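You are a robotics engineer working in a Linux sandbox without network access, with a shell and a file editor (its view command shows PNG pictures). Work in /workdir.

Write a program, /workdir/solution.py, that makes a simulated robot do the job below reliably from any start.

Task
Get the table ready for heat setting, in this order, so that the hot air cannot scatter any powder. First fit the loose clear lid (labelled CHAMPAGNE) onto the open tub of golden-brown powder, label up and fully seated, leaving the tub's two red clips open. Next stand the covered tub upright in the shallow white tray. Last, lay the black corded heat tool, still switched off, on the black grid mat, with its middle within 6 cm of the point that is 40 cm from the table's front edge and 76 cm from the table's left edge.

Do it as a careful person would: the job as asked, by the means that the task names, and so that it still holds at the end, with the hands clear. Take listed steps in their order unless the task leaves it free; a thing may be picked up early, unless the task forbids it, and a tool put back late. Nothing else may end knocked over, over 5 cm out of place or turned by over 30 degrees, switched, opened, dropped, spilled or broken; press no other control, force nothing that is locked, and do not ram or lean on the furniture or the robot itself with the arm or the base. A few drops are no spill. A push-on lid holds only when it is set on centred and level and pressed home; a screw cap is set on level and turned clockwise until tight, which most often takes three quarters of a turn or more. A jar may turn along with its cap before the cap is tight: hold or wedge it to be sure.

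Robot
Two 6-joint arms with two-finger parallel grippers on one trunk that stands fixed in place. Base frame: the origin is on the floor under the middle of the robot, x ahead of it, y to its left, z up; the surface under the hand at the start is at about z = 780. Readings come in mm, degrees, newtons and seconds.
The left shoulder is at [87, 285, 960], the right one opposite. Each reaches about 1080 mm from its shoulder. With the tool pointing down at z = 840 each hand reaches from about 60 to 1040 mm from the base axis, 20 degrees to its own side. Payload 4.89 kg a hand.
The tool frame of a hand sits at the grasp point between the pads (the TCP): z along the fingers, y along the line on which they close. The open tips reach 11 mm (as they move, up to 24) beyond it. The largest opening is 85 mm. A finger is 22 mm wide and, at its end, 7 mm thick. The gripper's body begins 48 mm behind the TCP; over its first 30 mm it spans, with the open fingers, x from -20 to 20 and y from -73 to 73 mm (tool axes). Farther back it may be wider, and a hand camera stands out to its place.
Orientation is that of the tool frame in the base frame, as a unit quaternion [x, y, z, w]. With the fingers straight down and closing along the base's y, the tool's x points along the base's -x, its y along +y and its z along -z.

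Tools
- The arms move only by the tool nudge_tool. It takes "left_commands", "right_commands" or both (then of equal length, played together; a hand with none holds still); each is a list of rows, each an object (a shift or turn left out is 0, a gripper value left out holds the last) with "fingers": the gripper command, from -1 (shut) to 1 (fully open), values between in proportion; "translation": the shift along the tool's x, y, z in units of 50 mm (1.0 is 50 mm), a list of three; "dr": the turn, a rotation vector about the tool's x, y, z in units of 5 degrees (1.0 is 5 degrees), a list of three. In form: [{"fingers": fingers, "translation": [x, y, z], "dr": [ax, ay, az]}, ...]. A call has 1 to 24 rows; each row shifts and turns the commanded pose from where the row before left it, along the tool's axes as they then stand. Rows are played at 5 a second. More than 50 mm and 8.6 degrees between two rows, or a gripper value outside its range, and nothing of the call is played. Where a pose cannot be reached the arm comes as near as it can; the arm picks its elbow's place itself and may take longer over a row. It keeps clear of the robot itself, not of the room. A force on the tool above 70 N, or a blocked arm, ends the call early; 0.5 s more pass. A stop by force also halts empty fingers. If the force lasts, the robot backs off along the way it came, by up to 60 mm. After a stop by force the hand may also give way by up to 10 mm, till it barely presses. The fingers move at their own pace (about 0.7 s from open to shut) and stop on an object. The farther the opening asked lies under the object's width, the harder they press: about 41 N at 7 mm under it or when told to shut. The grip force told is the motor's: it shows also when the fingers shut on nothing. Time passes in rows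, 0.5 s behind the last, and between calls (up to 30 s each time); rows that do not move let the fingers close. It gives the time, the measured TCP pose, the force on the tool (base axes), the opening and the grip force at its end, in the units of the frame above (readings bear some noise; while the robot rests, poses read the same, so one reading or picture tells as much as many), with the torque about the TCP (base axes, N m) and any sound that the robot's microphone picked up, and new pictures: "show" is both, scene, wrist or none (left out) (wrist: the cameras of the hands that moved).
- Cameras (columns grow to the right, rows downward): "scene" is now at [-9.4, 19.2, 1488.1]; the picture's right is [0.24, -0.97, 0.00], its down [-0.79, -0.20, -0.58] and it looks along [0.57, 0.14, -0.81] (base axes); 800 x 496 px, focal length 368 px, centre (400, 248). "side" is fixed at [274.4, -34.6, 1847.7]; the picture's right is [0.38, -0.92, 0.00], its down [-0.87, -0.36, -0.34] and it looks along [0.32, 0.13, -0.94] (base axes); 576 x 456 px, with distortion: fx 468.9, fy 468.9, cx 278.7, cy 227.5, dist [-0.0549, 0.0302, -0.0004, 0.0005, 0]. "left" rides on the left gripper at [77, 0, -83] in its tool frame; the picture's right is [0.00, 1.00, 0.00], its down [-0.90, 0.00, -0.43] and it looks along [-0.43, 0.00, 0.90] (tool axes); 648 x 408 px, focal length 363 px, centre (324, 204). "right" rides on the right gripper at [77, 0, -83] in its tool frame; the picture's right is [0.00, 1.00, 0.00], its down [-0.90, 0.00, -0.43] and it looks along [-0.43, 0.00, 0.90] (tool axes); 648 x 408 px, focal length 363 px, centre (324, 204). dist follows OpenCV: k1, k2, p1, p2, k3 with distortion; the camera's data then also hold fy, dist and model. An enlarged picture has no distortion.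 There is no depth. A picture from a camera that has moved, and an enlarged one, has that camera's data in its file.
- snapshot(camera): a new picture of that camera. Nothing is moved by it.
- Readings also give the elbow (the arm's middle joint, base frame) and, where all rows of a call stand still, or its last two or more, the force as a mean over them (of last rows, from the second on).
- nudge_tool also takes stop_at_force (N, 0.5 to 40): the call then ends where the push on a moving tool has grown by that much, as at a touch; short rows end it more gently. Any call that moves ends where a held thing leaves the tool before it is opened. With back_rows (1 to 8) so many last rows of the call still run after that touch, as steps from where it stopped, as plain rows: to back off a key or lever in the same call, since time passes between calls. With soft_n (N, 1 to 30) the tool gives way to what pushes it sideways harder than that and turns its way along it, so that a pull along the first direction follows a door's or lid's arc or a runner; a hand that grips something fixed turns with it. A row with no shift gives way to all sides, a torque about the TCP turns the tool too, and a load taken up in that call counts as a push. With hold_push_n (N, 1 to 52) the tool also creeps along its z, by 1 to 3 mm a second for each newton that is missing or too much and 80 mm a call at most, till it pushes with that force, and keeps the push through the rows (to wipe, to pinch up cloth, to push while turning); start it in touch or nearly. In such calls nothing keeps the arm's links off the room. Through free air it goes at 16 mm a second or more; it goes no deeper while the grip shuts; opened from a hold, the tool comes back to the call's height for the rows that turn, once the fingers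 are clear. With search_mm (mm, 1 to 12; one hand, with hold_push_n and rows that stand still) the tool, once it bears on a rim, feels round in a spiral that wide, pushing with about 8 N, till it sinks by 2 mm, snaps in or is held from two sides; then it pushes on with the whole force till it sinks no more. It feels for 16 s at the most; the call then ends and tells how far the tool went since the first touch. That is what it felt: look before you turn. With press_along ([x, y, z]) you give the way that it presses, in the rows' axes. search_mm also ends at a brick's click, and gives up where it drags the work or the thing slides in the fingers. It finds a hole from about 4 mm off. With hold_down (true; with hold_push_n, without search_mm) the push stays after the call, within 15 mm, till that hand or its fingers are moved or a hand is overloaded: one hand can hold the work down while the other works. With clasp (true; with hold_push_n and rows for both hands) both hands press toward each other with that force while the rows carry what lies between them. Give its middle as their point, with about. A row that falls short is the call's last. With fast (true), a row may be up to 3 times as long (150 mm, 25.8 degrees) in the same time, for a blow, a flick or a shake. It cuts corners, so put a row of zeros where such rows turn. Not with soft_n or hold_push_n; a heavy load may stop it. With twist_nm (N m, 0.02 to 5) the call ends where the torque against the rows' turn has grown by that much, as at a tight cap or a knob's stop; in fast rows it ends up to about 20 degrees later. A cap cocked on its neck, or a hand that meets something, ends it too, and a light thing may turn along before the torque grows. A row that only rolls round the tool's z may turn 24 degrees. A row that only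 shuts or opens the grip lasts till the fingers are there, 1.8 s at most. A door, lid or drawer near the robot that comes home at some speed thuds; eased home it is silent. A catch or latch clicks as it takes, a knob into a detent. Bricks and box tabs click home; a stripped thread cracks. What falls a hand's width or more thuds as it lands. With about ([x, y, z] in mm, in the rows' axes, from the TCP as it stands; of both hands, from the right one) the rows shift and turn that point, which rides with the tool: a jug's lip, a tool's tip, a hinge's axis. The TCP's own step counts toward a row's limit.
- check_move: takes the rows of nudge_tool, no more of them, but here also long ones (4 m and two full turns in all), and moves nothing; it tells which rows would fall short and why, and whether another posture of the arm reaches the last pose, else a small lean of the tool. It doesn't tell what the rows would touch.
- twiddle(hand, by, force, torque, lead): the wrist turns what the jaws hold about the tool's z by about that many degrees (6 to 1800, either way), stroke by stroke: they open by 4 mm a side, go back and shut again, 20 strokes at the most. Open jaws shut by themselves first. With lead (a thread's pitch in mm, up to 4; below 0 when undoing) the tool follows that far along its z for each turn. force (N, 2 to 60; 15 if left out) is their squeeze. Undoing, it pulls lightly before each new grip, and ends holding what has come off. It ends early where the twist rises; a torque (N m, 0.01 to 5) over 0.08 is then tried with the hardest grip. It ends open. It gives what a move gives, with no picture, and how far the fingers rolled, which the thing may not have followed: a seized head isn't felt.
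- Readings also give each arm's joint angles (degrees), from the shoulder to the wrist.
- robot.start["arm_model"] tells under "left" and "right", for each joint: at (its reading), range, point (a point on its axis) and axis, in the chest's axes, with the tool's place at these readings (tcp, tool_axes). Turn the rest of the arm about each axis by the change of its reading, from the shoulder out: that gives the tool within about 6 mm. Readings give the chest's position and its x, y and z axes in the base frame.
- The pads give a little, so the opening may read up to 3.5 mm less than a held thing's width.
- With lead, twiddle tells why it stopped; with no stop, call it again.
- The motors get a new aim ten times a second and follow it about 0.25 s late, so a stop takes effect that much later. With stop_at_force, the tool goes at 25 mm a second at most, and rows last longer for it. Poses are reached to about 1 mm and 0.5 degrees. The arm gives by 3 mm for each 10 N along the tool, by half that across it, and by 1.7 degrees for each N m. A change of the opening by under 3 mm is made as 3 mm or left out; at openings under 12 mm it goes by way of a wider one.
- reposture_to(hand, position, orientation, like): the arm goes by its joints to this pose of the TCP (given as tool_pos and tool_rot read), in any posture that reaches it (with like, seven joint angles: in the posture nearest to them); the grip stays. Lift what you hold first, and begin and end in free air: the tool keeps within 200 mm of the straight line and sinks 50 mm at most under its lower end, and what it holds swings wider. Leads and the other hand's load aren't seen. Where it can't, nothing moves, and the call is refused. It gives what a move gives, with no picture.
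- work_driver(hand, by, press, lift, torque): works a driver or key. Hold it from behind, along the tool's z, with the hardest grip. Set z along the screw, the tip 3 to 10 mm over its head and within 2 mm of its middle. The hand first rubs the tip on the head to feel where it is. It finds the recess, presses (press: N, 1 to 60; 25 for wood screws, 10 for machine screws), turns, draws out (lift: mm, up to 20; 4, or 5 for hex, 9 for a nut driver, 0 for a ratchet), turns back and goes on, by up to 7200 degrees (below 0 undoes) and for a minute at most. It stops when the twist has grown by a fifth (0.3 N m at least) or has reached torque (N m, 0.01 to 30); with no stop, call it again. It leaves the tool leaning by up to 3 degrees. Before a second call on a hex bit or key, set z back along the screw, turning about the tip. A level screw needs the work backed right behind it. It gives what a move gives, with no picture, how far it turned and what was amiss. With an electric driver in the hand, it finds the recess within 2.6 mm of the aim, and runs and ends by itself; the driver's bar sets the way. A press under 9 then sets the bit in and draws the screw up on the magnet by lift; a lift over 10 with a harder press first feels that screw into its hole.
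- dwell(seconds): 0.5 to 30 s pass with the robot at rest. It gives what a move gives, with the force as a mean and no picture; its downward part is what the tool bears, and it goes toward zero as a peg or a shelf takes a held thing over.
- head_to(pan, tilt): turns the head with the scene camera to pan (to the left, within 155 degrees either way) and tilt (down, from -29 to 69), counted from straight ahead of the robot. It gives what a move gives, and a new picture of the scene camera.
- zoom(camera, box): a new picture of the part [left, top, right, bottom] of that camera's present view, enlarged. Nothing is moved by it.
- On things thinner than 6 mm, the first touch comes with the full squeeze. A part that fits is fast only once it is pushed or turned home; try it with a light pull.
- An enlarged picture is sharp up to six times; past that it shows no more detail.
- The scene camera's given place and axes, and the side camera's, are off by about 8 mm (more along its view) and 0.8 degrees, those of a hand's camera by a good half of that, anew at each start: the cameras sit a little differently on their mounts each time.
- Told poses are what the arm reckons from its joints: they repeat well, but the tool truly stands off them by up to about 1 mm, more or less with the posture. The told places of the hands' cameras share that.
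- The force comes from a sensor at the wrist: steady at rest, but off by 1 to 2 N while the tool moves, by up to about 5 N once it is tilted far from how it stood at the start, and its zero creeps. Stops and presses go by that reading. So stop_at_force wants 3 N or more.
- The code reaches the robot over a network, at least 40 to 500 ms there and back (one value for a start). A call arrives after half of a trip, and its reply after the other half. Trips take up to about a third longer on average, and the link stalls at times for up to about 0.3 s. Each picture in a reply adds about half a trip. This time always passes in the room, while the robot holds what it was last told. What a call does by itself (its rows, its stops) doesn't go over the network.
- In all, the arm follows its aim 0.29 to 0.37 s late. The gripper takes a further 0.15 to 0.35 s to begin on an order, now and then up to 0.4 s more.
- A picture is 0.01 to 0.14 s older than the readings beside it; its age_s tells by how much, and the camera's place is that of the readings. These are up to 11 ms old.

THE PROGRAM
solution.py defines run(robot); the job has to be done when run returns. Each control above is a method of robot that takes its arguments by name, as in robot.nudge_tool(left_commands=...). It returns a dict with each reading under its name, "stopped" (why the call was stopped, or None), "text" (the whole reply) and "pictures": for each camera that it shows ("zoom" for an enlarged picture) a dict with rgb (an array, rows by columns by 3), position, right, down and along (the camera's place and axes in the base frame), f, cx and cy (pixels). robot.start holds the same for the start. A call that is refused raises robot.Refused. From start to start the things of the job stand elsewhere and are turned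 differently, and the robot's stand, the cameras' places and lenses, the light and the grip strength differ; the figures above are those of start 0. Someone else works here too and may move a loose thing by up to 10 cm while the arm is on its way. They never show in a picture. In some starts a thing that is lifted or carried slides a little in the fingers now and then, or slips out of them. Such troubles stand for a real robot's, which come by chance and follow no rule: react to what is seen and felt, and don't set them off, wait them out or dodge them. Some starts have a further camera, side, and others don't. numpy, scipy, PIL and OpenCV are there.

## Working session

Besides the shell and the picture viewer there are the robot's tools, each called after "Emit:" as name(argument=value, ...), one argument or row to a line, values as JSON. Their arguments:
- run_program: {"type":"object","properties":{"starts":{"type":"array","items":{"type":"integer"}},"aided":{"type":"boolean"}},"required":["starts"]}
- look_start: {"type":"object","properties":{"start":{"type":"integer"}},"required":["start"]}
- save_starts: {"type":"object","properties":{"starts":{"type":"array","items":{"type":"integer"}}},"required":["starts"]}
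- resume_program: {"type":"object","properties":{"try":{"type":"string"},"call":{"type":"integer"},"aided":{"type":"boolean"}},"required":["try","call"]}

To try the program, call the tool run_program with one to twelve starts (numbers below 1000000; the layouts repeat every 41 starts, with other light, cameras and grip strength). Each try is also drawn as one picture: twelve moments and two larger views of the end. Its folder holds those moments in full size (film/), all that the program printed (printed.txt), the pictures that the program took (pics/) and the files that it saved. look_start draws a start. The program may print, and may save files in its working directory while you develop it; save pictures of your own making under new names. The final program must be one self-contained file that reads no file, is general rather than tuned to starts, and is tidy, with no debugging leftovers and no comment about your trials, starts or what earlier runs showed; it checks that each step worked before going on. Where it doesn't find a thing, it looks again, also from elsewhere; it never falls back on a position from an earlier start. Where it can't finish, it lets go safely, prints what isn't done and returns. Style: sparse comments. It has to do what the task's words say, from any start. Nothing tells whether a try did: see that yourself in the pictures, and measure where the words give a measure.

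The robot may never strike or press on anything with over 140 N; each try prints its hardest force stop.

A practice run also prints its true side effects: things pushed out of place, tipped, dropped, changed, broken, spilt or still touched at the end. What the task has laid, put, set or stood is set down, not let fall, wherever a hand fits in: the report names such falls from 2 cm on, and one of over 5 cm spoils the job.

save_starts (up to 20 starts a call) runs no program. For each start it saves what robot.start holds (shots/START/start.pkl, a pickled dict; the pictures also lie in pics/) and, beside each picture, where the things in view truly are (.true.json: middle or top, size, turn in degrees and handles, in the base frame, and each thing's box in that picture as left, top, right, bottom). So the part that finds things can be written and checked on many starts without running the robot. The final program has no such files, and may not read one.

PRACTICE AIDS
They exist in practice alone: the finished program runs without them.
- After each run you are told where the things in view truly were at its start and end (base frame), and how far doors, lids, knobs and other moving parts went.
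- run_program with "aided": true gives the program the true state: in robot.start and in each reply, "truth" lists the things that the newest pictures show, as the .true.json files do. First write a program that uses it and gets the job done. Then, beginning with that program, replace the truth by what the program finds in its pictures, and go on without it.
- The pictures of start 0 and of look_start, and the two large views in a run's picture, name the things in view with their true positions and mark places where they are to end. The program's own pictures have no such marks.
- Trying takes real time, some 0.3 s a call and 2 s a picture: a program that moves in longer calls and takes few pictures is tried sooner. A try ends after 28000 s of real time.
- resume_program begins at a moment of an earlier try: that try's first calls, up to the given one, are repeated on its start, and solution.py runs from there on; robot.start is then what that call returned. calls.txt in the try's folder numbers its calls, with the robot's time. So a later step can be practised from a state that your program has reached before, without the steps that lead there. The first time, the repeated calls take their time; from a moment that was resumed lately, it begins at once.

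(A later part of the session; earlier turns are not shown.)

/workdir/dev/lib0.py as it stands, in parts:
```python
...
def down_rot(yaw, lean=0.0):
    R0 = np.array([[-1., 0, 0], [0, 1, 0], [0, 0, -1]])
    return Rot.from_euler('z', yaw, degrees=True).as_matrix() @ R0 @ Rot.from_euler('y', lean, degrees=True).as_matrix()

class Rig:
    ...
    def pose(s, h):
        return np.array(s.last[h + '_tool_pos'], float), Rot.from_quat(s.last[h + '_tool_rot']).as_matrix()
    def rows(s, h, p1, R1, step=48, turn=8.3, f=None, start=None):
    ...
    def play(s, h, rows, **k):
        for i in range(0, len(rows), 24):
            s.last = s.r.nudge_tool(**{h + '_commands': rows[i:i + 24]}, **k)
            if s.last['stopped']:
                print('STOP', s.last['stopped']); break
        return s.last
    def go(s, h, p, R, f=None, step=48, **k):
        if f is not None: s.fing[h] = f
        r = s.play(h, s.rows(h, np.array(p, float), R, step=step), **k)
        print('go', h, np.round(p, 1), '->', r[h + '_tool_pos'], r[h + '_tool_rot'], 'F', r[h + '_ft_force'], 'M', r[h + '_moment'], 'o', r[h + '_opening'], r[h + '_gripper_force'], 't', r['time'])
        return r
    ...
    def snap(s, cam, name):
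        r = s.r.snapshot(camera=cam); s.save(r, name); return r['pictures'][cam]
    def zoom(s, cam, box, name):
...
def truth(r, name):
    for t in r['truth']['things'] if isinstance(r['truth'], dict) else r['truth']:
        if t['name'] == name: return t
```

Emit:
run_program(
  starts=[0],
  aided=true,
)

```text
start 0: the program ran to its end; ended at 52 s after 43 calls; force stops 0; side effects: powder tub/cap is still touched; picture: runs/005_start0/film.png
truly, at the start (base frame, mm): champagne powder tub middle [871.0, 128.0, 807.0], turned -154.0 degrees; powder catch tray middle [488.0, 383.0, 791.0], turned 116.0 degrees; heat tool middle [522.0, -269.0, 805.0], turned -117.0 degrees; glass mat top [740.0, 245.0, 786.0], turned -90.0 degrees; dandelion seed stamp middle [718.0, 406.0, 788.0], turned -90.0 degrees; big dandelion stamp middle [729.0, 419.0, 788.0], turned -90.0 degrees; thank you stamp middle [700.0, 469.0, 788.0], turned -90.0 degrees; powder spoon middle [650.0, -185.0, 787.0], turned 82.0 degrees; second dandelion stamp middle [730.0, 438.0, 788.0], turned -90.0 degrees; love stamp middle [718.0, 477.0, 788.0], turned -90.0 degrees; small word stamp middle [765.0, 425.0, 788.0], turned -90.0 degrees; hello stamp middle [739.0, 491.0, 788.0], turned -90.0 degrees; clear stamp sheet middle [758.0, 467.0, 786.0], turned -66.0 degrees; puffball stamp middle [783.0, 432.0, 788.0], turned -90.0 degrees; heat tool switch middle [521.0, -272.0, 835.0], slid to 0.0 (shut 0.0, open 8.0); wish stamp middle [776.0, 501.0, 788.0], turned -90.0 degrees
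truly, at the end (base frame, mm): champagne powder tub middle [871.0, 128.0, 807.0], turned -154.0 degrees; powder catch tray middle [488.0, 383.0, 791.0], turned 116.0 degrees; heat tool middle [522.0, -269.0, 805.0], turned -117.0 degrees; glass mat top [740.0, 245.0, 786.0], turned -90.0 degrees; champagne tub lid middle [871.0, 128.0, 825.0], turned -154.0 degrees; left clip middle [917.0, 150.0, 822.0], turned to 62.0 degrees (shut 0.0, open 95.0); right clip middle [824.0, 104.0, 816.0], turned to 96.0 degrees (shut 0.0, open 95.0); black birthday card middle [931.0, 220.0, 786.0], its own corners [[881.0, 238.0, 786.0], [924.0, 168.0, 786.0], [980.0, 202.0, 786.0], [937.0, 272.0, 786.0]], 100% lying open; buttons tub left clip middle [1100.0, 120.0, 821.0], turned to -0.0 degrees (shut 0.0, open 95.0); powder spoon middle [650.0, -185.0, 787.0], turned 82.0 degrees; flower mug sticker middle [842.0, 368.0, 788.0], turned -90.0 degrees; green dandelion panel middle [871.0, 381.0, 787.0], its own corners [[811.0, 415.0, 787.0], [817.0, 338.0, 787.0], [931.0, 347.0, 787.0], [925.0, 424.0, 787.0]], 100% lying open; heat tool switch middle [521.0, -272.0, 835.0], slid to 0.0 (shut 0.0, open 8.0); floral paper panel middle [869.0, 383.0, 787.0], its own corners [[797.0, 424.0, 786.0], [809.0, 325.0, 786.0], [942.0, 341.0, 787.0], [930.0, 440.0, 787.0]], 100% lying open; buttons tub lid middle [1140.0, 120.0, 819.0], turned 0.0 degrees; buttons clip tub middle [1140.0, 120.0, 801.0], turned 0.0 degrees
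truly, parts that move: heat tool switch slides from 0 (shut) to 8 (open) mm: 0 at the start, 0 to 0 on the way, 0 at the end; right clip turns from 0 (shut) to 95 (open) degrees: 96 at the start, 96 to 96 on the way, 96 at the end; left clip turns from 0 (shut) to 95 (open) degrees: 62 at the start, 62 to 62 on the way, 62 at the end; buttons tub left clip turns from 0 (shut) to 95 (open) degrees: -0 at the start, -0 to -0 on the way, -0 at the end; spare tub left clip turns from 0 (shut) to 95 (open) degrees: -0 at the start, -0 to -0 on the way, -0 at the end
2] 0.0 30.9 time: 30.9
left_tool_pos: [500.3, 179.3, 804.1]
left_tool_rot: [0.0, 1.0, -0.001, -0.003]
left_ft_force: [1.2, 0.4, 0.5]
left_moment: [-0.07, 0.15, 0.02]
left_opening: 0.0
left_gripper_force: 29.7
left_joint angles: [13.1, 20.2, 0.0, 122.5, 142.5, 89.8, 13.1]
left_elbow: [202.1, 379.9, 1358.8]
right
go left [500 180 860] -> [499.3, 179.9, 859.4] [0.0, 1.0, 0.002, 0.002] F [0.2, 0.5, 0.0] M [-0.1, 0.01, -0.01] o 83.5 0.0 t 32.1
go left [520   0 860] -> [519.7, -0.0, 860.8] [-0.217, 0.976, 0.002, 0.0] F [1.0, 0.5, 0.5] M [-0.06, 0.13, -0.01] o 84.9 0.0 t 33.6
go left [520   0 815] -> [521.0, -0.5, 814.8] [-0.216, 0.976, 0.0, 0.0] F [0.5, -0.1, 0.7] M [0.0, 0.07, 0.02] o 84.9 0.1 t 34.6
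go left [520   0 815] -> [519.6, 0.6, 814.6] [-0.216, 0.976, 0.0, 0.0] F [0.5, 0.0, 0.2] M [0.0, 0.05, 0.01] o 84.9 0.1 t 35.5
go left [520   0 815] -> [520.0, -0.7, 814.9] [-0.216, 0.976, 0.0, 0.0] F [0.5, 0.5, 0.0] M [-0.07, 0.07, 0.03] o 84.9 0.1 t 36.5
go left [520   0 798] -> [519.3, 0.5, 798.6] [-0.216, 0.976, 0.0, -0.001] F [0.8, 0.1, -0.2] M [-0.02, 0.12, 0.01] o 84.9 0.0 t 38.2
grip -1 78.0 41.0 [-1.8, 0.5, 7.9] 40.4
go left [520   0 900] -> [520.0, 0.3, 899.6] [-0.216, 0.976, 0.0, 0.0] F [0.9, 0.3, -0.4] M [-0.06, 0.12, -0.01] o 78.0 40.6 t 41.7
go left [871 128 900] -> [870.6, 128.9, 899.1] [0.529, 0.849, -0.004, 0.003] F [-0.1, 0.2, 0.0] M [-0.04, -0.01, 0.0] o 78.0 41.1 t 44.9
go left [871 128 862] -> [870.9, 127.5, 861.9] [0.528, 0.849, 0.001, -0.001] F [0.4, 0.3, 0.1] M [-0.03, 0.05, 0.0] o 78.0 40.5 t 45.9
go left [871 128 862] -> [871.2, 128.0, 861.1] [0.532, 0.847, 0.001, -0.001] F [0.4, 0.1, 0.5] M [-0.01, 0.05, 0.0] o 78.0 40.5 t 46.8
go left [871 128 862] -> [870.8, 129.0, 861.9] [0.532, 0.847, 0.001, -0.001] F [1.2, 0.1, -0.2] M [-0.01, 0.16, 0.0] o 78.0 40.5 t 47.8
STOP stopped in row 15 (left hand): the force on the tool changed by as much as was asked; the commanded pose now lies on the row's line, as far along as the tool got
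touch [871.3, 128.2, 837.5] [0.8, 0.5, 1.4] [-0.12, 0.05, 0.02] 78.0 51.8 time: 51.8
left_tool_pos: [871.3, 128.2, 837.5]
left_tool_rot: [0.532, 0.847, 0.001, 0.0]
left_ft_force: [0.8, 0.5, 1.4]
left_moment: [-0.12, 0.05, 0.02]
left_opening: 78.0
left_gripper_force: 40.9
left_joint angles: [10.9, 60.6, 0.0, 42.6, 103.1, 90.1, -53.4]
left_elbow: [421.9, 343.0, 1169.1]
righ
{'name': 'champagne tub lid', 'centre': [871.0, 128.0, 825.0], 'size': [88.0, 114.0, 12.0], 'yaw': -154.0, 'tilt': 0, 'foot_top_z': [818.0, 831.0]}
```

```bash
cd /workdir; grep -E '^(touch|grip|STOP)' runs/005_start0/printed.txt | cut -c1-130; tail -5 runs/005_start0/calls.txt; cat > dev/mont.py <<'E'
import sys, pickle, cv2, numpy as np, glob
run=sys.argv[1]
run=glob.glob(f'runs/{run}*')[0]
def L(n):
    if n.endswith('.png'): im=cv2.imread(f'{run}/{n}')
    else:
        d=pickle.load(open(f'{run}/{n}.pkl','rb')); im=list(d['pictures'].values())[0]['rgb'][:,:,::-1].copy()
    im=cv2.resize(im,(648,408)) if im.shape[:2]!=(408,648) else im
    cv2.putText(im,n,(5,15),0,0.5,(0,255,255),1); return im
ims=[L(n) for n in sys.argv[2:]]
if len(ims)%2: ims.append(ims[0]*0)
cv2.imwrite('v/m.png',np.vstack([np.hstack(ims[i:i+2]) for i in range(0,len(ims),2)]))
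E
python3 dev/mont.py 005 pre pre2 held over on fing0
```

```text
grip 1.0 85.1 0.0 [0.7, 0.2, 0.4] 4.2
STOP stopped in row 10 (left hand): the force on the tool changed by as much as was asked; the commanded pose now lies on the row'
touch [500.1, 180.0, 791.1] [0.0, -0.4, 1.5] [0.02, -0.01, 0.03] 85.1 7.2 time: 7.2
grip 0.8823529411764706 80.5 0.1 [0.5, 0.2, -0.3] 9.3
STOP stopped in row 10 (left hand): the force on the tool changed by as much as was asked; the commanded pose now lies on the row'
touch [500.3, 179.5, 793.1] [0.5, -0.3, 1.4] [0.05, 0.06, -0.01] 80.5 12.2 time: 12.2
grip 0.6941176470588235 72.5 0.1 [0.6, 0.3, 0.0] 14.5
STOP stopped in row 9 (left hand): the force on the tool changed by as much as was asked; the commanded pose now lies on the row's
touch [499.4, 180.6, 795.8] [1.0, -0.4, 0.5] [0.03, 0.12, 0.01] 72.5 17.2 time: 17.2
grip -0.0117647058823529 42.3 0.0 [0.9, 0.1, 0.0] 19.7
STOP stopped in row 6 (left hand): the force on the tool changed by as much as was asked; the commanded pose now lies on the row's
touch [500.0, 180.1, 802.5] [0.6, 0.0, 0.5] [-0.02, 0.04, 0.01] 42.3 21.9 time: 21.9
grip -0.5294117647058824 20.5 0.1 [0.2, -0.1, 0.2] 24.4
STOP stopped in row 6 (left hand): the force on the tool changed by as much as was asked; the commanded pose now lies on the row's
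touch [500.2, 180.4, 804.3] [1.0, 0.4, 1.1] [-0.05, 0.09, 0.0] 20.5 26.5 time: 26.5
grip -1.0 0.0 29.2 [0.8, 0.6, 0.3] 28.8
STOP stopped in row 6 (left hand): the force on the tool changed by as much as was asked; the commanded pose now lies on the row's
touch [500.3, 179.3, 804.1] [1.2, 0.4, 0.5] [-0.07, 0.15, 0.02] 0.0 30.9 time: 30.9
grip -1 78.0 41.0 [-1.8, 0.5, 7.9] 40.4
STOP stopped in row 15 (left hand): the force on the tool changed by as much as was asked; the commanded pose now lies on the row'
touch [871.3, 128.2, 837.5] [0.8, 0.5, 1.4] [-0.12, 0.05, 0.02] 78.0 51.8 time: 51.8
39 46.8 s nudge_tool
40 47.8 s nudge_tool
41 47.9 s snapshot
42 51.8 s nudge_tool
43 51.9 s snapshot
```

View /workdir/v/m.png

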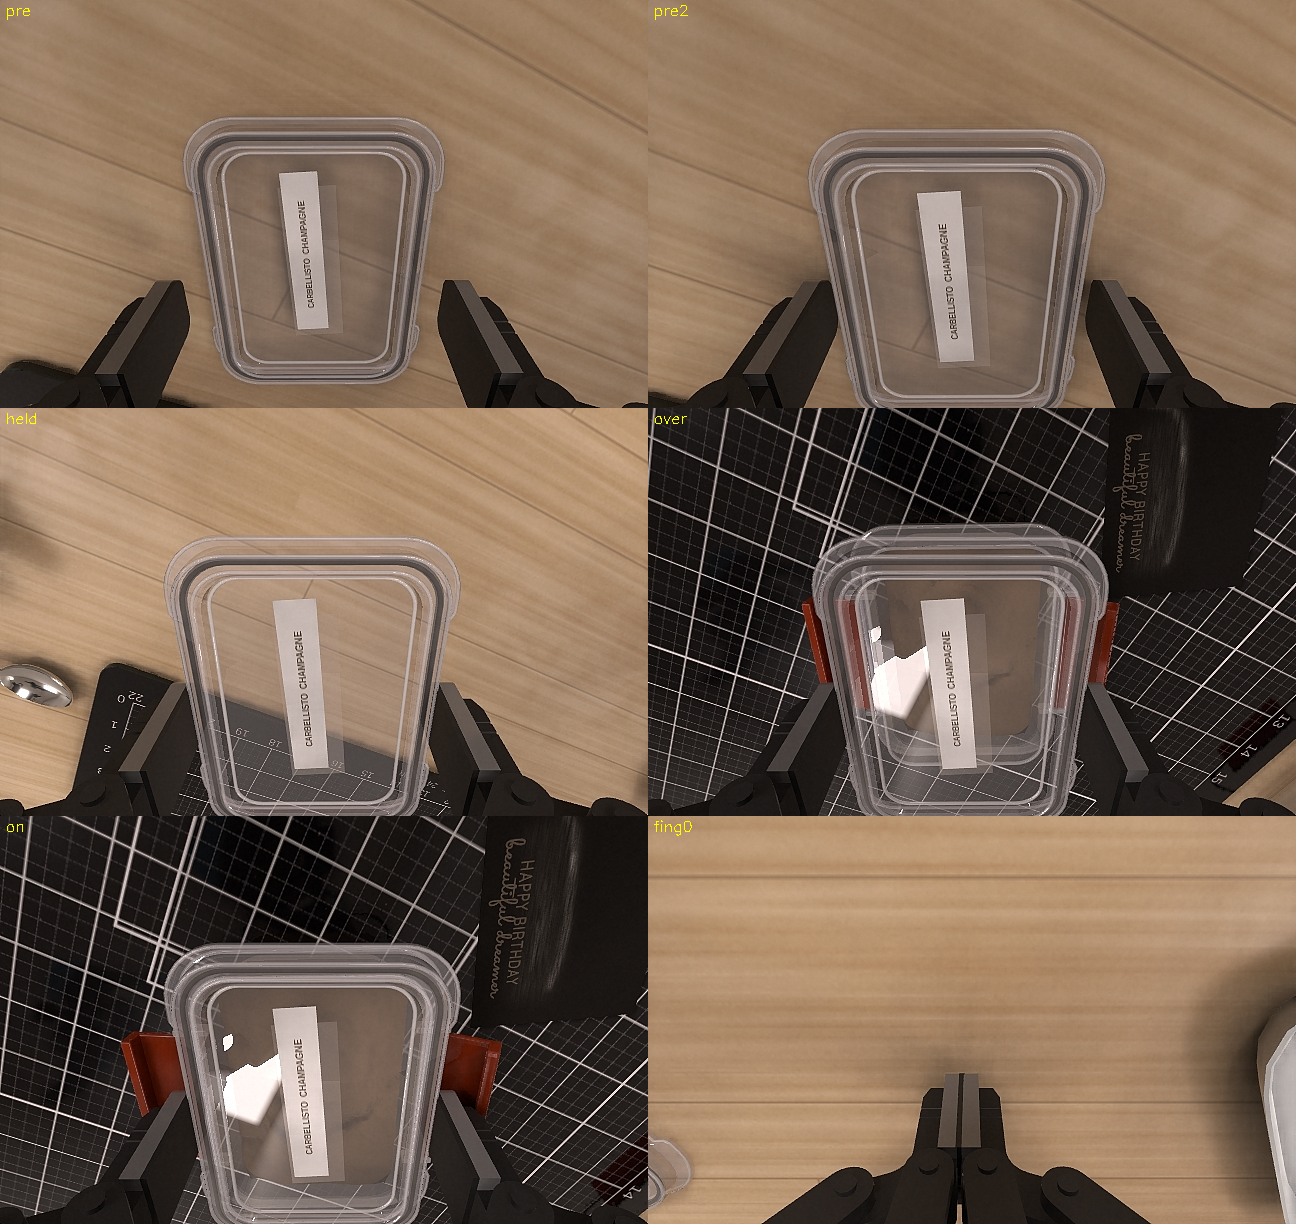

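```bash
cd /workdir; cat >> dev/lib0.py <<'E'

class Hand:
    def __init__(s, g, h): s.g = g; s.h = h
    def grip(s, o):
        g, h = s.g, s.h
        f = o / 42.5 - 1; g.fing[h] = f
        r = g.play(h, [{'fingers': f}]); print('grip', o, r[h + '_opening'], r[h + '_gripper_force'], r[h+'_ft_force'], r['time'])
    def touch(s, d, F=4, step=3):
        g, h = s.g, s.h
        p, R = g.pose(h)
        d = np.array([0, 0, -d]) if np.isscalar(d) else np.array(d)
        r = g.play(h, g.rows(h, p + d, R, step=step), stop_at_force=F)
        s.rep('touch')
    def rep(s, tag):
        r, h = s.g.last, s.h
        print(tag, r[h + '_tool_pos'], r[h + '_ft_force'], r[h + '_moment'], r[h + '_opening'], r['time'], [l for l in r['text'].split('\n') if not l.startswith(('left', 'right', 'time', 'chest', 'head'))])
    def tr(s, *names):
        r = s.g.r.snapshot(camera='side')
        r2 = s.g.r.snapshot(camera=s.h)
        for n in names:
            t = truth(r, n) or truth(r2, n)
            print('   T', n, t and {k: t[k] for k in t if k in ('centre', 'yaw', 'tilt', 'foot_top_z', 'now')})
E
cat > dev/ex3.py <<'E'
def run(robot):
    g = Rig(robot); h = 'left'; H = Hand(g, h); g.fing[h] = -1
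    N = ('champagne tub lid', 'champagne powder tub', 'left clip', 'right clip')
    for F in (5, 10, 20, 30):
        g.play(h, [{'fingers': -1}] * 6, hold_push_n=F); H.rep(f'push{F}')
    H.tr(*N)
    p, R = g.pose(h)
    g.go(h, [871, 128, 860], R, step=3)
    g.last = robot.dwell(seconds=1); H.rep('dwell')
    H.tr(*N)
    g.snap(h, 'up')
E
cat dev/lib0.py dev/ex3.py > solution.py
```

```text
(no output)
```

Emit:
resume_program(
  try="005_start0",
  call=43,
  aided=true,
)

```text
start 0: the program ran to its end; ended at 65 s after 11 calls; force stops 0; side effects: powder tub/cap is still touched; picture: runs/006_start0/film.png
truly, at the start (base frame, mm): champagne powder tub middle [871.0, 128.0, 807.0], turned -154.0 degrees; powder catch tray middle [488.0, 383.0, 791.0], turned 116.0 degrees; heat tool middle [522.0, -269.0, 805.0], turned -117.0 degrees; glass mat top [740.0, 245.0, 786.0], turned -90.0 degrees; dandelion seed stamp middle [718.0, 406.0, 788.0], turned -90.0 degrees; big dandelion stamp middle [729.0, 419.0, 788.0], turned -90.0 degrees; thank you stamp middle [700.0, 469.0, 788.0], turned -90.0 degrees; powder spoon middle [650.0, -185.0, 787.0], turned 82.0 degrees; second dandelion stamp middle [730.0, 438.0, 788.0], turned -90.0 degrees; love stamp middle [718.0, 477.0, 788.0], turned -90.0 degrees; small word stamp middle [765.0, 425.0, 788.0], turned -90.0 degrees; hello stamp middle [739.0, 491.0, 788.0], turned -90.0 degrees; clear stamp sheet middle [758.0, 467.0, 786.0], turned -66.0 degrees; puffball stamp middle [783.0, 432.0, 788.0], turned -90.0 degrees; heat tool switch middle [521.0, -272.0, 835.0], slid to 0.0 (shut 0.0, open 8.0); wish stamp middle [776.0, 501.0, 788.0], turned -90.0 degrees
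truly, at the end (base frame, mm): champagne powder tub middle [870.0, 128.0, 814.0], turned -153.0 degrees; powder catch tray middle [488.0, 383.0, 791.0], turned 116.0 degrees; heat tool middle [522.0, -269.0, 805.0], turned -117.0 degrees; glass mat top [740.0, 245.0, 786.0], turned -90.0 degrees; champagne tub lid middle [871.0, 128.0, 832.0], turned -154.0 degrees; left clip middle [916.0, 150.0, 829.0], turned to 62.0 degrees (shut 0.0, open 95.0); right clip middle [823.0, 104.0, 824.0], turned to 96.0 degrees (shut 0.0, open 95.0); black birthday card middle [931.0, 220.0, 786.0], its own corners [[881.0, 238.0, 786.0], [924.0, 168.0, 786.0], [980.0, 202.0, 786.0], [937.0, 272.0, 786.0]], 100% lying open; buttons tub left clip middle [1100.0, 120.0, 821.0], turned to -0.0 degrees (shut 0.0, open 95.0); powder spoon middle [650.0, -185.0, 787.0], turned 82.0 degrees; flower mug sticker middle [842.0, 368.0, 788.0], turned -90.0 degrees; heat tool switch middle [521.0, -272.0, 835.0], slid to 0.0 (shut 0.0, open 8.0); green dandelion panel middle [871.0, 381.0, 787.0], its own corners [[811.0, 415.0, 787.0], [817.0, 338.0, 787.0], [931.0, 347.0, 787.0], [925.0, 424.0, 787.0]], 100% lying open; floral paper panel middle [869.0, 383.0, 787.0], its own corners [[797.0, 424.0, 786.0], [809.0, 325.0, 786.0], [942.0, 341.0, 787.0], [930.0, 440.0, 787.0]], 100% lying open; buttons tub lid middle [1140.0, 120.0, 819.0], turned 0.0 degrees; buttons clip tub middle [1140.0, 120.0, 801.0], turned 0.0 degrees
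truly, parts that move: heat tool switch slides from 0 (shut) to 8 (open) mm: 0 at the start, 0 to 0 on the way, 0 at the end; right clip turns from 0 (shut) to 95 (open) degrees: 96 at the start, 96 to 96 on the way, 96 at the end; left clip turns from 0 (shut) to 95 (open) degrees: 62 at the start, 62 to 62 on the way, 62 at the end; buttons tub left clip turns from 0 (shut) to 95 (open) degrees: -0 at the start, -0 to -0 on the way, -0 at the end; spare tub left clip turns from 0 (shut) to 95 (open) degrees: -0 at the start, -0 to -0 on the way, -0 at the end
push5 [871.5, 128.2, 837.5] [-0.6, 1.1, 4.4] [-0.15, 0.03, 0.0] 78.0 54.0 []
push10 [871.7, 128.1, 837.5] [-1.3, 1.2, 9.6] [-0.12, 0.1, -0.01] 78.0 55.9 []
push20 [871.8, 128.1, 837.5] [-2.8, -0.2, 19.7] [-0.08, 0.24, 0.02] 78.0 57.9 []
push30 [871.8, 128.0, 835.9] [-3.0, 0.8, 28.6] [-0.1, 0.23, 0.0] 78.4 59.8 []
   T champagne tub lid {'centre': [872.0, 128.0, 825.0], 'yaw': -154.0, 'tilt': 0, 'foot_top_z': [818.0, 831.0]}
   T champagne powder tub {'centre': [872.0, 128.0, 807.0], 'yaw': -154.0, 'tilt': 0, 'foot_top_z': [786.0, 828.0]}
   T left clip {'centre': [917.0, 150.0, 822.0], 'now': 62.0}
   T right clip {'centre': [825.0, 104.0, 816.0], 'now': 96.0}
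go left [871 128 860] -> [870.7, 127.9, 843.7] [0.532, 0.847, 0.001, -0.001] F [0.4, 0.3, -1.3] M [-0.03, 0.05, -0.01] o 78.4 40.6 t 62.9
dwell [870.7, 128.0, 843.6] [0.5, 0.1, -1.2] [0.0, 0.05, -0.01] 78.4 64.6 []
   T champagne tub lid {'centre': [871.0, 128.0, 832.0], 'yaw': -154.0, 'tilt': 1, 'foot_top_z': [825.0, 839.0]}
   T champagne powder tub {'centre': [870.0, 128.0, 814.0], 'yaw': -153.0, 'tilt': 1, 'foot_top_z': [793.0, 836.0]}
   T left clip {'centre': [916.0, 150.0, 829.0], 'now': 62.0}
   T right clip {'centre': [823.0, 104.0, 824.0], 'now': 96.0}
```

```bash
cd /workdir; cat > dev/ex3.py <<'E'
def run(robot):
    g = Rig(robot); h = 'left'; H = Hand(g, h); g.fing[h] = -1
    N = ('champagne tub lid', 'champagne powder tub')
    R = down_rot(-64); c = np.array([871, 128, 0.])
    def at(dx, dy, z, dyaw=0):
        p = c + R[:, 0] * dx + R[:, 1] * dy + [0, 0, z]
        for i in range(2): g.play(h, g.rows(h, p, down_rot(-64 + dyaw)))
    for dx, dy, dyaw in ((5, 0, 0), (3.5, 0, 0), (0, 4, 0), (0, 2.5, 0), (0, 0, 4), (2, 0, 0), (0, 1.5, 0), (0, 0, 0)):
        at(dx, dy, 853, dyaw)
        p, _ = g.pose(h)
        print('OFF', dx, dy, dyaw, np.round(R.T @ (p - c), 1)[:2])
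        H.touch(22, 4, 2)
        H.tr(*N)
        p, R1 = g.pose(h)
        g.play(h, g.rows(h, p + [0, 0, 14], R1, step=4))
        g.last = robot.dwell(seconds=0.5); H.rep('lifted')
        r = robot.snapshot(camera=h); t = truth(r, N[1]); print('   tub', t['centre'], t['yaw'])
        if t['centre'][2] > 809: break
        c[:2] = t['centre'][:2]
E
cat dev/lib0.py dev/ex3.py > solution.py
```

```text
(no output)
```

Emit:
resume_program(
  try="005_start0",
  call=41,
  aided=true,
)

```text
start 0: the program ran to its end; ended at 107 s after 64 calls; force stops 0; side effects: powder tub/cap is still touched; picture: runs/007_start0/film.png
truly, at the start (base frame, mm): champagne powder tub middle [871.0, 128.0, 807.0], turned -154.0 degrees; powder catch tray middle [488.0, 383.0, 791.0], turned 116.0 degrees; heat tool middle [522.0, -269.0, 805.0], turned -117.0 degrees; glass mat top [740.0, 245.0, 786.0], turned -90.0 degrees; dandelion seed stamp middle [718.0, 406.0, 788.0], turned -90.0 degrees; big dandelion stamp middle [729.0, 419.0, 788.0], turned -90.0 degrees; thank you stamp middle [700.0, 469.0, 788.0], turned -90.0 degrees; powder spoon middle [650.0, -185.0, 787.0], turned 82.0 degrees; second dandelion stamp middle [730.0, 438.0, 788.0], turned -90.0 degrees; love stamp middle [718.0, 477.0, 788.0], turned -90.0 degrees; small word stamp middle [765.0, 425.0, 788.0], turned -90.0 degrees; hello stamp middle [739.0, 491.0, 788.0], turned -90.0 degrees; clear stamp sheet middle [758.0, 467.0, 786.0], turned -66.0 degrees; puffball stamp middle [783.0, 432.0, 788.0], turned -90.0 degrees; heat tool switch middle [521.0, -272.0, 835.0], slid to 0.0 (shut 0.0, open 8.0); wish stamp middle [776.0, 501.0, 788.0], turned -90.0 degrees
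truly, at the end (base frame, mm): champagne powder tub middle [872.0, 128.0, 820.0], turned -154.0 degrees; powder catch tray middle [488.0, 383.0, 791.0], turned 116.0 degrees; heat tool middle [522.0, -269.0, 805.0], turned -117.0 degrees; glass mat top [740.0, 245.0, 786.0], turned -90.0 degrees; champagne tub lid middle [872.0, 128.0, 838.0], turned -154.0 degrees; left clip middle [918.0, 150.0, 835.0], turned to 62.0 degrees (shut 0.0, open 95.0); right clip middle [825.0, 105.0, 829.0], turned to 96.0 degrees (shut 0.0, open 95.0); black birthday card middle [931.0, 220.0, 786.0], its own corners [[881.0, 238.0, 786.0], [924.0, 168.0, 786.0], [980.0, 202.0, 786.0], [937.0, 272.0, 786.0]], 100% lying open; buttons tub left clip middle [1100.0, 120.0, 821.0], turned to -0.0 degrees (shut 0.0, open 95.0); powder spoon middle [650.0, -185.0, 787.0], turned 82.0 degrees; flower mug sticker middle [842.0, 368.0, 788.0], turned -90.0 degrees; heat tool switch middle [521.0, -272.0, 835.0], slid to 0.0 (shut 0.0, open 8.0); green dandelion panel middle [871.0, 381.0, 787.0], its own corners [[811.0, 415.0, 787.0], [817.0, 338.0, 787.0], [931.0, 347.0, 787.0], [925.0, 424.0, 787.0]], 100% lying open; floral paper panel middle [869.0, 383.0, 787.0], its own corners [[797.0, 424.0, 786.0], [809.0, 325.0, 786.0], [942.0, 341.0, 787.0], [930.0, 440.0, 787.0]], 100% lying open; buttons tub lid middle [1140.0, 120.0, 819.0], turned 0.0 degrees; buttons clip tub middle [1140.0, 120.0, 801.0], turned 0.0 degrees
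truly, parts that move: heat tool switch slides from 0 (shut) to 8 (open) mm: 0 at the start, 0 to 0 on the way, 0 at the end; right clip turns from 0 (shut) to 95 (open) degrees: 96 at the start, 96 to 96 on the way, 96 at the end; left clip turns from 0 (shut) to 95 (open) degrees: 62 at the start, 62 to 62 on the way, 62 at the end; buttons tub left clip turns from 0 (shut) to 95 (open) degrees: -0 at the start, -0 to -0 on the way, -0 at the end; spare tub left clip turns from 0 (shut) to 95 (open) degrees: -0 at the start, -0 to -0 on the way, -0 at the end
aw': -154.0, 'tilt': 0, 'foot_top_z': [786.0, 828.0]}
lifted [870.8, 127.6, 861.1] [0.5, 0.5, -0.7] [-0.07, 0.04, -0.01] 78.0 83.7 []
   tub [871.0, 128.0, 807.0] -154.0
OFF 2 0 0 [2.7 0.3]
STOP stopped in row 6 (left hand): the force on the tool changed by as much as was asked; the commanded pose now lies on the row's line, as far along as the tool got
touch [870.1, 130.3, 847.0] [0.2, 0.4, 0.5] [-0.04, -0.01, 0.02] 78.0 87.7 ["stopped in row 6 (left hand): the force on the tool changed by as much as was asked; the commanded pose now lies on the row's line, as far along as the tool got"]
   T champagne tub lid {'centre': [870.0, 130.0, 834.0], 'yaw': -154.0, 'tilt': 0, 'foot_top_z': [828.0, 841.0]}
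   T champagne powder tub {'centre': [872.0, 128.0, 807.0], 'yaw': -154.0, 'tilt': 0, 'foot_top_z': [786.0, 828.0]}
lifted [870.1, 130.2, 860.7] [0.4, 0.1, -0.7] [-0.01, 0.05, -0.01] 78.0 90.9 []
   tub [872.0, 128.0, 807.0] -154.0
OFF 0 1.5 0 [0.1 2.1]
STOP stopped in row 6 (left hand): the force on the tool changed by as much as was asked; the commanded pose now lies on the row's line, as far along as the tool got
touch [874.1, 129.1, 846.9] [0.1, 0.3, -0.3] [-0.02, 0.0, 0.03] 78.0 94.9 ["stopped in row 6 (left hand): the force on the tool changed by as much as was asked; the commanded pose now lies on the row's line, as far along as the tool got"]
   T champagne tub lid {'centre': [874.0, 129.0, 834.0], 'yaw': -154.0, 'tilt': 0, 'foot_top_z': [828.0, 841.0]}
   T champagne powder tub {'centre': [872.0, 128.0, 807.0], 'yaw': -154.0, 'tilt': 0, 'foot_top_z': [786.0, 828.0]}
lifted [873.9, 129.0, 860.7] [0.5, 0.8, -0.5] [-0.11, 0.04, 0.0] 78.0 98.1 []
   tub [872.0, 128.0, 807.0] -154.0
OFF 0 0 0 [0.3 0.9]
STOP stopped in row 11 (left hand): the force on the tool changed by as much as was asked; the commanded pose now lies on the row's line, as far along as the tool got
touch [872.3, 128.3, 837.6] [0.1, 0.6, 1.7] [-0.04, -0.03, 0.02] 78.0 103.6 ['heard: snap', "stopped in row 11 (left hand): the force on the tool changed by as much as was asked; the commanded pose now lies on the row's line, as far along as the tool got"]
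   T champagne tub lid {'centre': [872.0, 128.0, 825.0], 'yaw': -154.0, 'tilt': 0, 'foot_top_z': [818.0, 831.0]}
   T champagne powder tub {'centre': [872.0, 128.0, 807.0], 'yaw': -154.0, 'tilt': 0, 'foot_top_z': [786.0, 828.0]}
lifted [872.3, 128.4, 850.9] [0.5, 0.4, -1.6] [-0.05, 0.05, 0.01] 78.0 106.8 []
   tub [872.0, 128.0, 820.0] -154.0
```

```bash
cd /workdir; cat runs/007_start0/printed.txt | cut -c1-200
```

```text
OFF 5 0 0 [ 4.4 -0.2]
STOP stopped in row 6 (left hand): the force on the tool changed by as much as was asked; the commanded pose now lies on the row's line, as far along as the tool got
touch [869.0, 132.0, 847.0] [0.1, -0.1, 0.7] [-0.04, 0.0, -0.01] 78.0 51.8 ["stopped in row 6 (left hand): the force on the tool changed by as much as was asked; the commanded pose now lies on the row
   T champagne tub lid {'centre': [869.0, 132.0, 834.0], 'yaw': -154.0, 'tilt': 0, 'foot_top_z': [828.0, 841.0]}
   T champagne powder tub {'centre': [871.0, 128.0, 807.0], 'yaw': -154.0, 'tilt': 0, 'foot_top_z': [786.0, 828.0]}
lifted [868.9, 132.4, 860.9] [0.7, -0.3, -0.2] [0.05, 0.09, 0.0] 78.0 55.0 []
   tub [871.0, 128.0, 807.0] -154.0
OFF 3.5 0 0 [ 3.6 -0. ]
STOP stopped in row 6 (left hand): the force on the tool changed by as much as was asked; the commanded pose now lies on the row's line, as far along as the tool got
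touch [869.4, 131.1, 847.1] [0.7, 0.5, 0.7] [-0.03, 0.06, 0.02] 78.0 59.0 ["stopped in row 6 (left hand): the force on the tool changed by as much as was asked; the commanded pose now lies on the row'
   T champagne tub lid {'centre': [869.0, 131.0, 834.0], 'yaw': -154.0, 'tilt': 0, 'foot_top_z': [828.0, 841.0]}
   T champagne powder tub {'centre': [871.0, 128.0, 807.0], 'yaw': -154.0, 'tilt': 0, 'foot_top_z': [786.0, 828.0]}
lifted [869.8, 131.0, 860.8] [0.5, 0.2, -0.4] [-0.03, 0.06, 0.0] 78.0 62.2 []
   tub [871.0, 128.0, 807.0] -154.0
OFF 0 4 0 [-0.9  3.6]
STOP stopped in row 5 (left hand): the force on the tool changed by as much as was asked; the commanded pose now lies on the row's line, as far along as the tool got
touch [874.6, 129.8, 846.8] [0.6, 0.3, 0.6] [-0.01, 0.07, -0.01] 78.0 66.0 ["stopped in row 5 (left hand): the force on the tool changed by as much as was asked; the commanded pose now lies on the row
   T champagne tub lid {'centre': [875.0, 129.0, 834.0], 'yaw': -154.0, 'tilt': 0, 'foot_top_z': [828.0, 841.0]}
   T champagne powder tub {'centre': [871.0, 128.0, 807.0], 'yaw': -154.0, 'tilt': 0, 'foot_top_z': [786.0, 828.0]}
lifted [875.0, 129.7, 861.1] [0.0, 0.0, 0.0] [0.0, 0.0, -0.02] 78.0 69.2 []
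   tub [871.0, 128.0, 807.0] -154.0
OFF 0 2.5 0 [-0.2  3.1]
STOP stopped in row 6 (left hand): the force on the tool changed by as much as was asked; the commanded pose now lies on the row's line, as far along as the tool got
touch [873.9, 129.0, 846.8] [0.3, 0.0, 1.4] [-0.01, 0.12, 0.02] 78.0 73.2 ["stopped in row 6 (left hand): the force on the tool changed by as much as was asked; the commanded pose now lies on the row'
   T champagne tub lid {'centre': [874.0, 129.0, 834.0], 'yaw': -154.0, 'tilt': 0, 'foot_top_z': [828.0, 841.0]}
   T champagne powder tub {'centre': [871.0, 128.0, 807.0], 'yaw': -154.0, 'tilt': 0, 'foot_top_z': [786.0, 828.0]}
lifted [874.0, 129.1, 860.5] [0.9, 0.5, 0.0] [-0.07, 0.11, -0.02] 78.0 76.5 []
   tub [871.0, 128.0, 807.0] -154.0
OFF 0 0 4 [-0.5 -0.5]
STOP stopped in row 6 (left hand): the force on the tool changed by as much as was asked; the commanded pose now lies on the row's line, as far along as the tool got
touch [870.9, 127.7, 846.9] [0.4, 0.1, 0.4] [-0.03, 0.06, 0.0] 78.0 80.5 ["stopped in row 6 (left hand): the force on the tool changed by as much as was asked; the commanded pose now lies on the row's
   T champagne tub lid {'centre': [871.0, 127.0, 834.0], 'yaw': -150.0, 'tilt': 1, 'foot_top_z': [827.0, 841.0]}
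   T champagne powder tub {'centre': [871.0, 128.0, 807.0], 'yaw': -154.0, 'tilt': 0, 'foot_top_z': [786.0, 828.0]}
lifted [870.8, 127.6, 861.1] [0.5, 0.5, -0.7] [-0.07, 0.04, -0.01] 78.0 83.7 []
   tub [871.0, 128.0, 807.0] -154.0
OFF 2 0 0 [2.7 0.3]
STOP stopped in row 6 (left hand): the force on the tool changed by as much as was asked; the commanded pose now lies on the row's line, as far along as the tool got
touch [870.1, 130.3, 847.0] [0.2, 0.4, 0.5] [-0.04, -0.01, 0.02] 78.0 87.7 ["stopped in row 6 (left hand): the force on the tool changed by as much as was asked; the commanded pose now lies on the row
   T champagne tub lid {'centre': [870.0, 130.0, 834.0], 'yaw': -154.0, 'tilt': 0, 'foot_top_z': [828.0, 841.0]}
   T champagne powder tub {'centre': [872.0, 128.0, 807.0], 'yaw': -154.0, 'tilt': 0, 'foot_top_z': [786.0, 828.0]}
lifted [870.1, 130.2, 860.7] [0.4, 0.1, -0.7] [-0.01, 0.05, -0.01] 78.0 90.9 []
   tub [872.0, 128.0, 807.0] -154.0
OFF 0 1.5 0 [0.1 2.1]
STOP stopped in row 6 (left hand): the force on the tool changed by as much as was asked; the commanded pose now lies on the row's line, as far along as the tool got
touch [874.1, 129.1, 846.9] [0.1, 0.3, -0.3] [-0.02, 0.0, 0.03] 78.0 94.9 ["stopped in row 6 (left hand): the force on the tool changed by as much as was asked; the commanded pose now lies on the row'
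   T champagne tub lid {'centre': [874.0, 129.0, 834.0], 'yaw': -154.0, 'tilt': 0, 'foot_top_z': [828.0, 841.0]}
   T champagne powder tub {'centre': [872.0, 128.0, 807.0], 'yaw': -154.0, 'tilt': 0, 'foot_top_z': [786.0, 828.0]}
lifted [873.9, 129.0, 860.7] [0.5, 0.8, -0.5] [-0.11, 0.04, 0.0] 78.0 98.1 []
   tub [872.0, 128.0, 807.0] -154.0
OFF 0 0 0 [0.3 0.9]
STOP stopped in row 11 (left hand): the force on the tool changed by as much as was asked; the commanded pose now lies on the row's line, as far along as the tool got
touch [872.3, 128.3, 837.6] [0.1, 0.6, 1.7] [-0.04, -0.03, 0.02] 78.0 103.6 ['heard: snap', "stopped in row 11 (left hand): the force on the tool changed by as much as was asked; the commanded pose no
   T champagne tub lid {'centre': [872.0, 128.0, 825.0], 'yaw': -154.0, 'tilt': 0, 'foot_top_z': [818.0, 831.0]}
   T champagne powder tub {'centre': [872.0, 128.0, 807.0], 'yaw': -154.0, 'tilt': 0, 'foot_top_z': [786.0, 828.0]}
lifted [872.3, 128.4, 850.9] [0.5, 0.4, -1.6] [-0.05, 0.05, 0.01] 78.0 106.8 []
   tub [872.0, 128.0, 820.0] -154.0
```

```bash
cd /workdir; cat > dev/vis.py <<'E'
import pickle, json, glob, numpy as np, cv2
def load(s): return pickle.load(open(f'/workdir/shots/{s}/start.pkl','rb'))
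def things(s):
    th={}
    for f in glob.glob(f'/workdir/shots/{s}/pics/*.true.json'):
        for t in json.load(open(f))['things']: th[t['name']]=t
    return th
def project(pic, P):
    d = np.asarray(P, float) - pic['position']
    z = d @ pic['along']
    x,y=(d @ pic['right']) / z,(d @ pic['down']) / z
    if 'dist' in pic:
        r2=x*x+y*y; k=1+pic['dist'][0]*r2+pic['dist'][1]*r2*r2; x,y=x*k,y*k
    return np.stack([pic['cx'] + pic['f'] * x, pic['cy'] + pic['f'] * y], -1)
def ortho(pic,x0,x1,y0,y1,z,res):
    X,Y=np.meshgrid(np.arange(x1,x0,-res),np.arange(y1,y0,-res),indexing='ij')
    u=project(pic,np.stack([X,Y,X*0+z],-1)).astype(np.float32)
    return cv2.remap(pic['rgb'],u[...,0],u[...,1],cv2.INTER_LINEAR)
E
python3 - <<'E'
import sys; sys.path.insert(0,'dev')
from vis import *
ims=[]
for s in [0,1,2,3,4,7,8,12,18,20,24,29]:
    d=load(s); m=things(s)['glass mat']['top']; dx,dy=m[0]-740,m[1]-245
    im=ortho(d['pictures']['scene'],300+dx,1240+dx,-700+dy,400+dy,785,2.1)[:,:,::-1].copy()
    cv2.putText(im,str(s),(5,20),0,0.7,(0,255,255),2); ims.append(im)
cv2.imwrite('v/a.png',np.vstack([np.hstack(ims[i:i+3]) for i in range(0,12,3)]))
E
```

```text
(no output)
```

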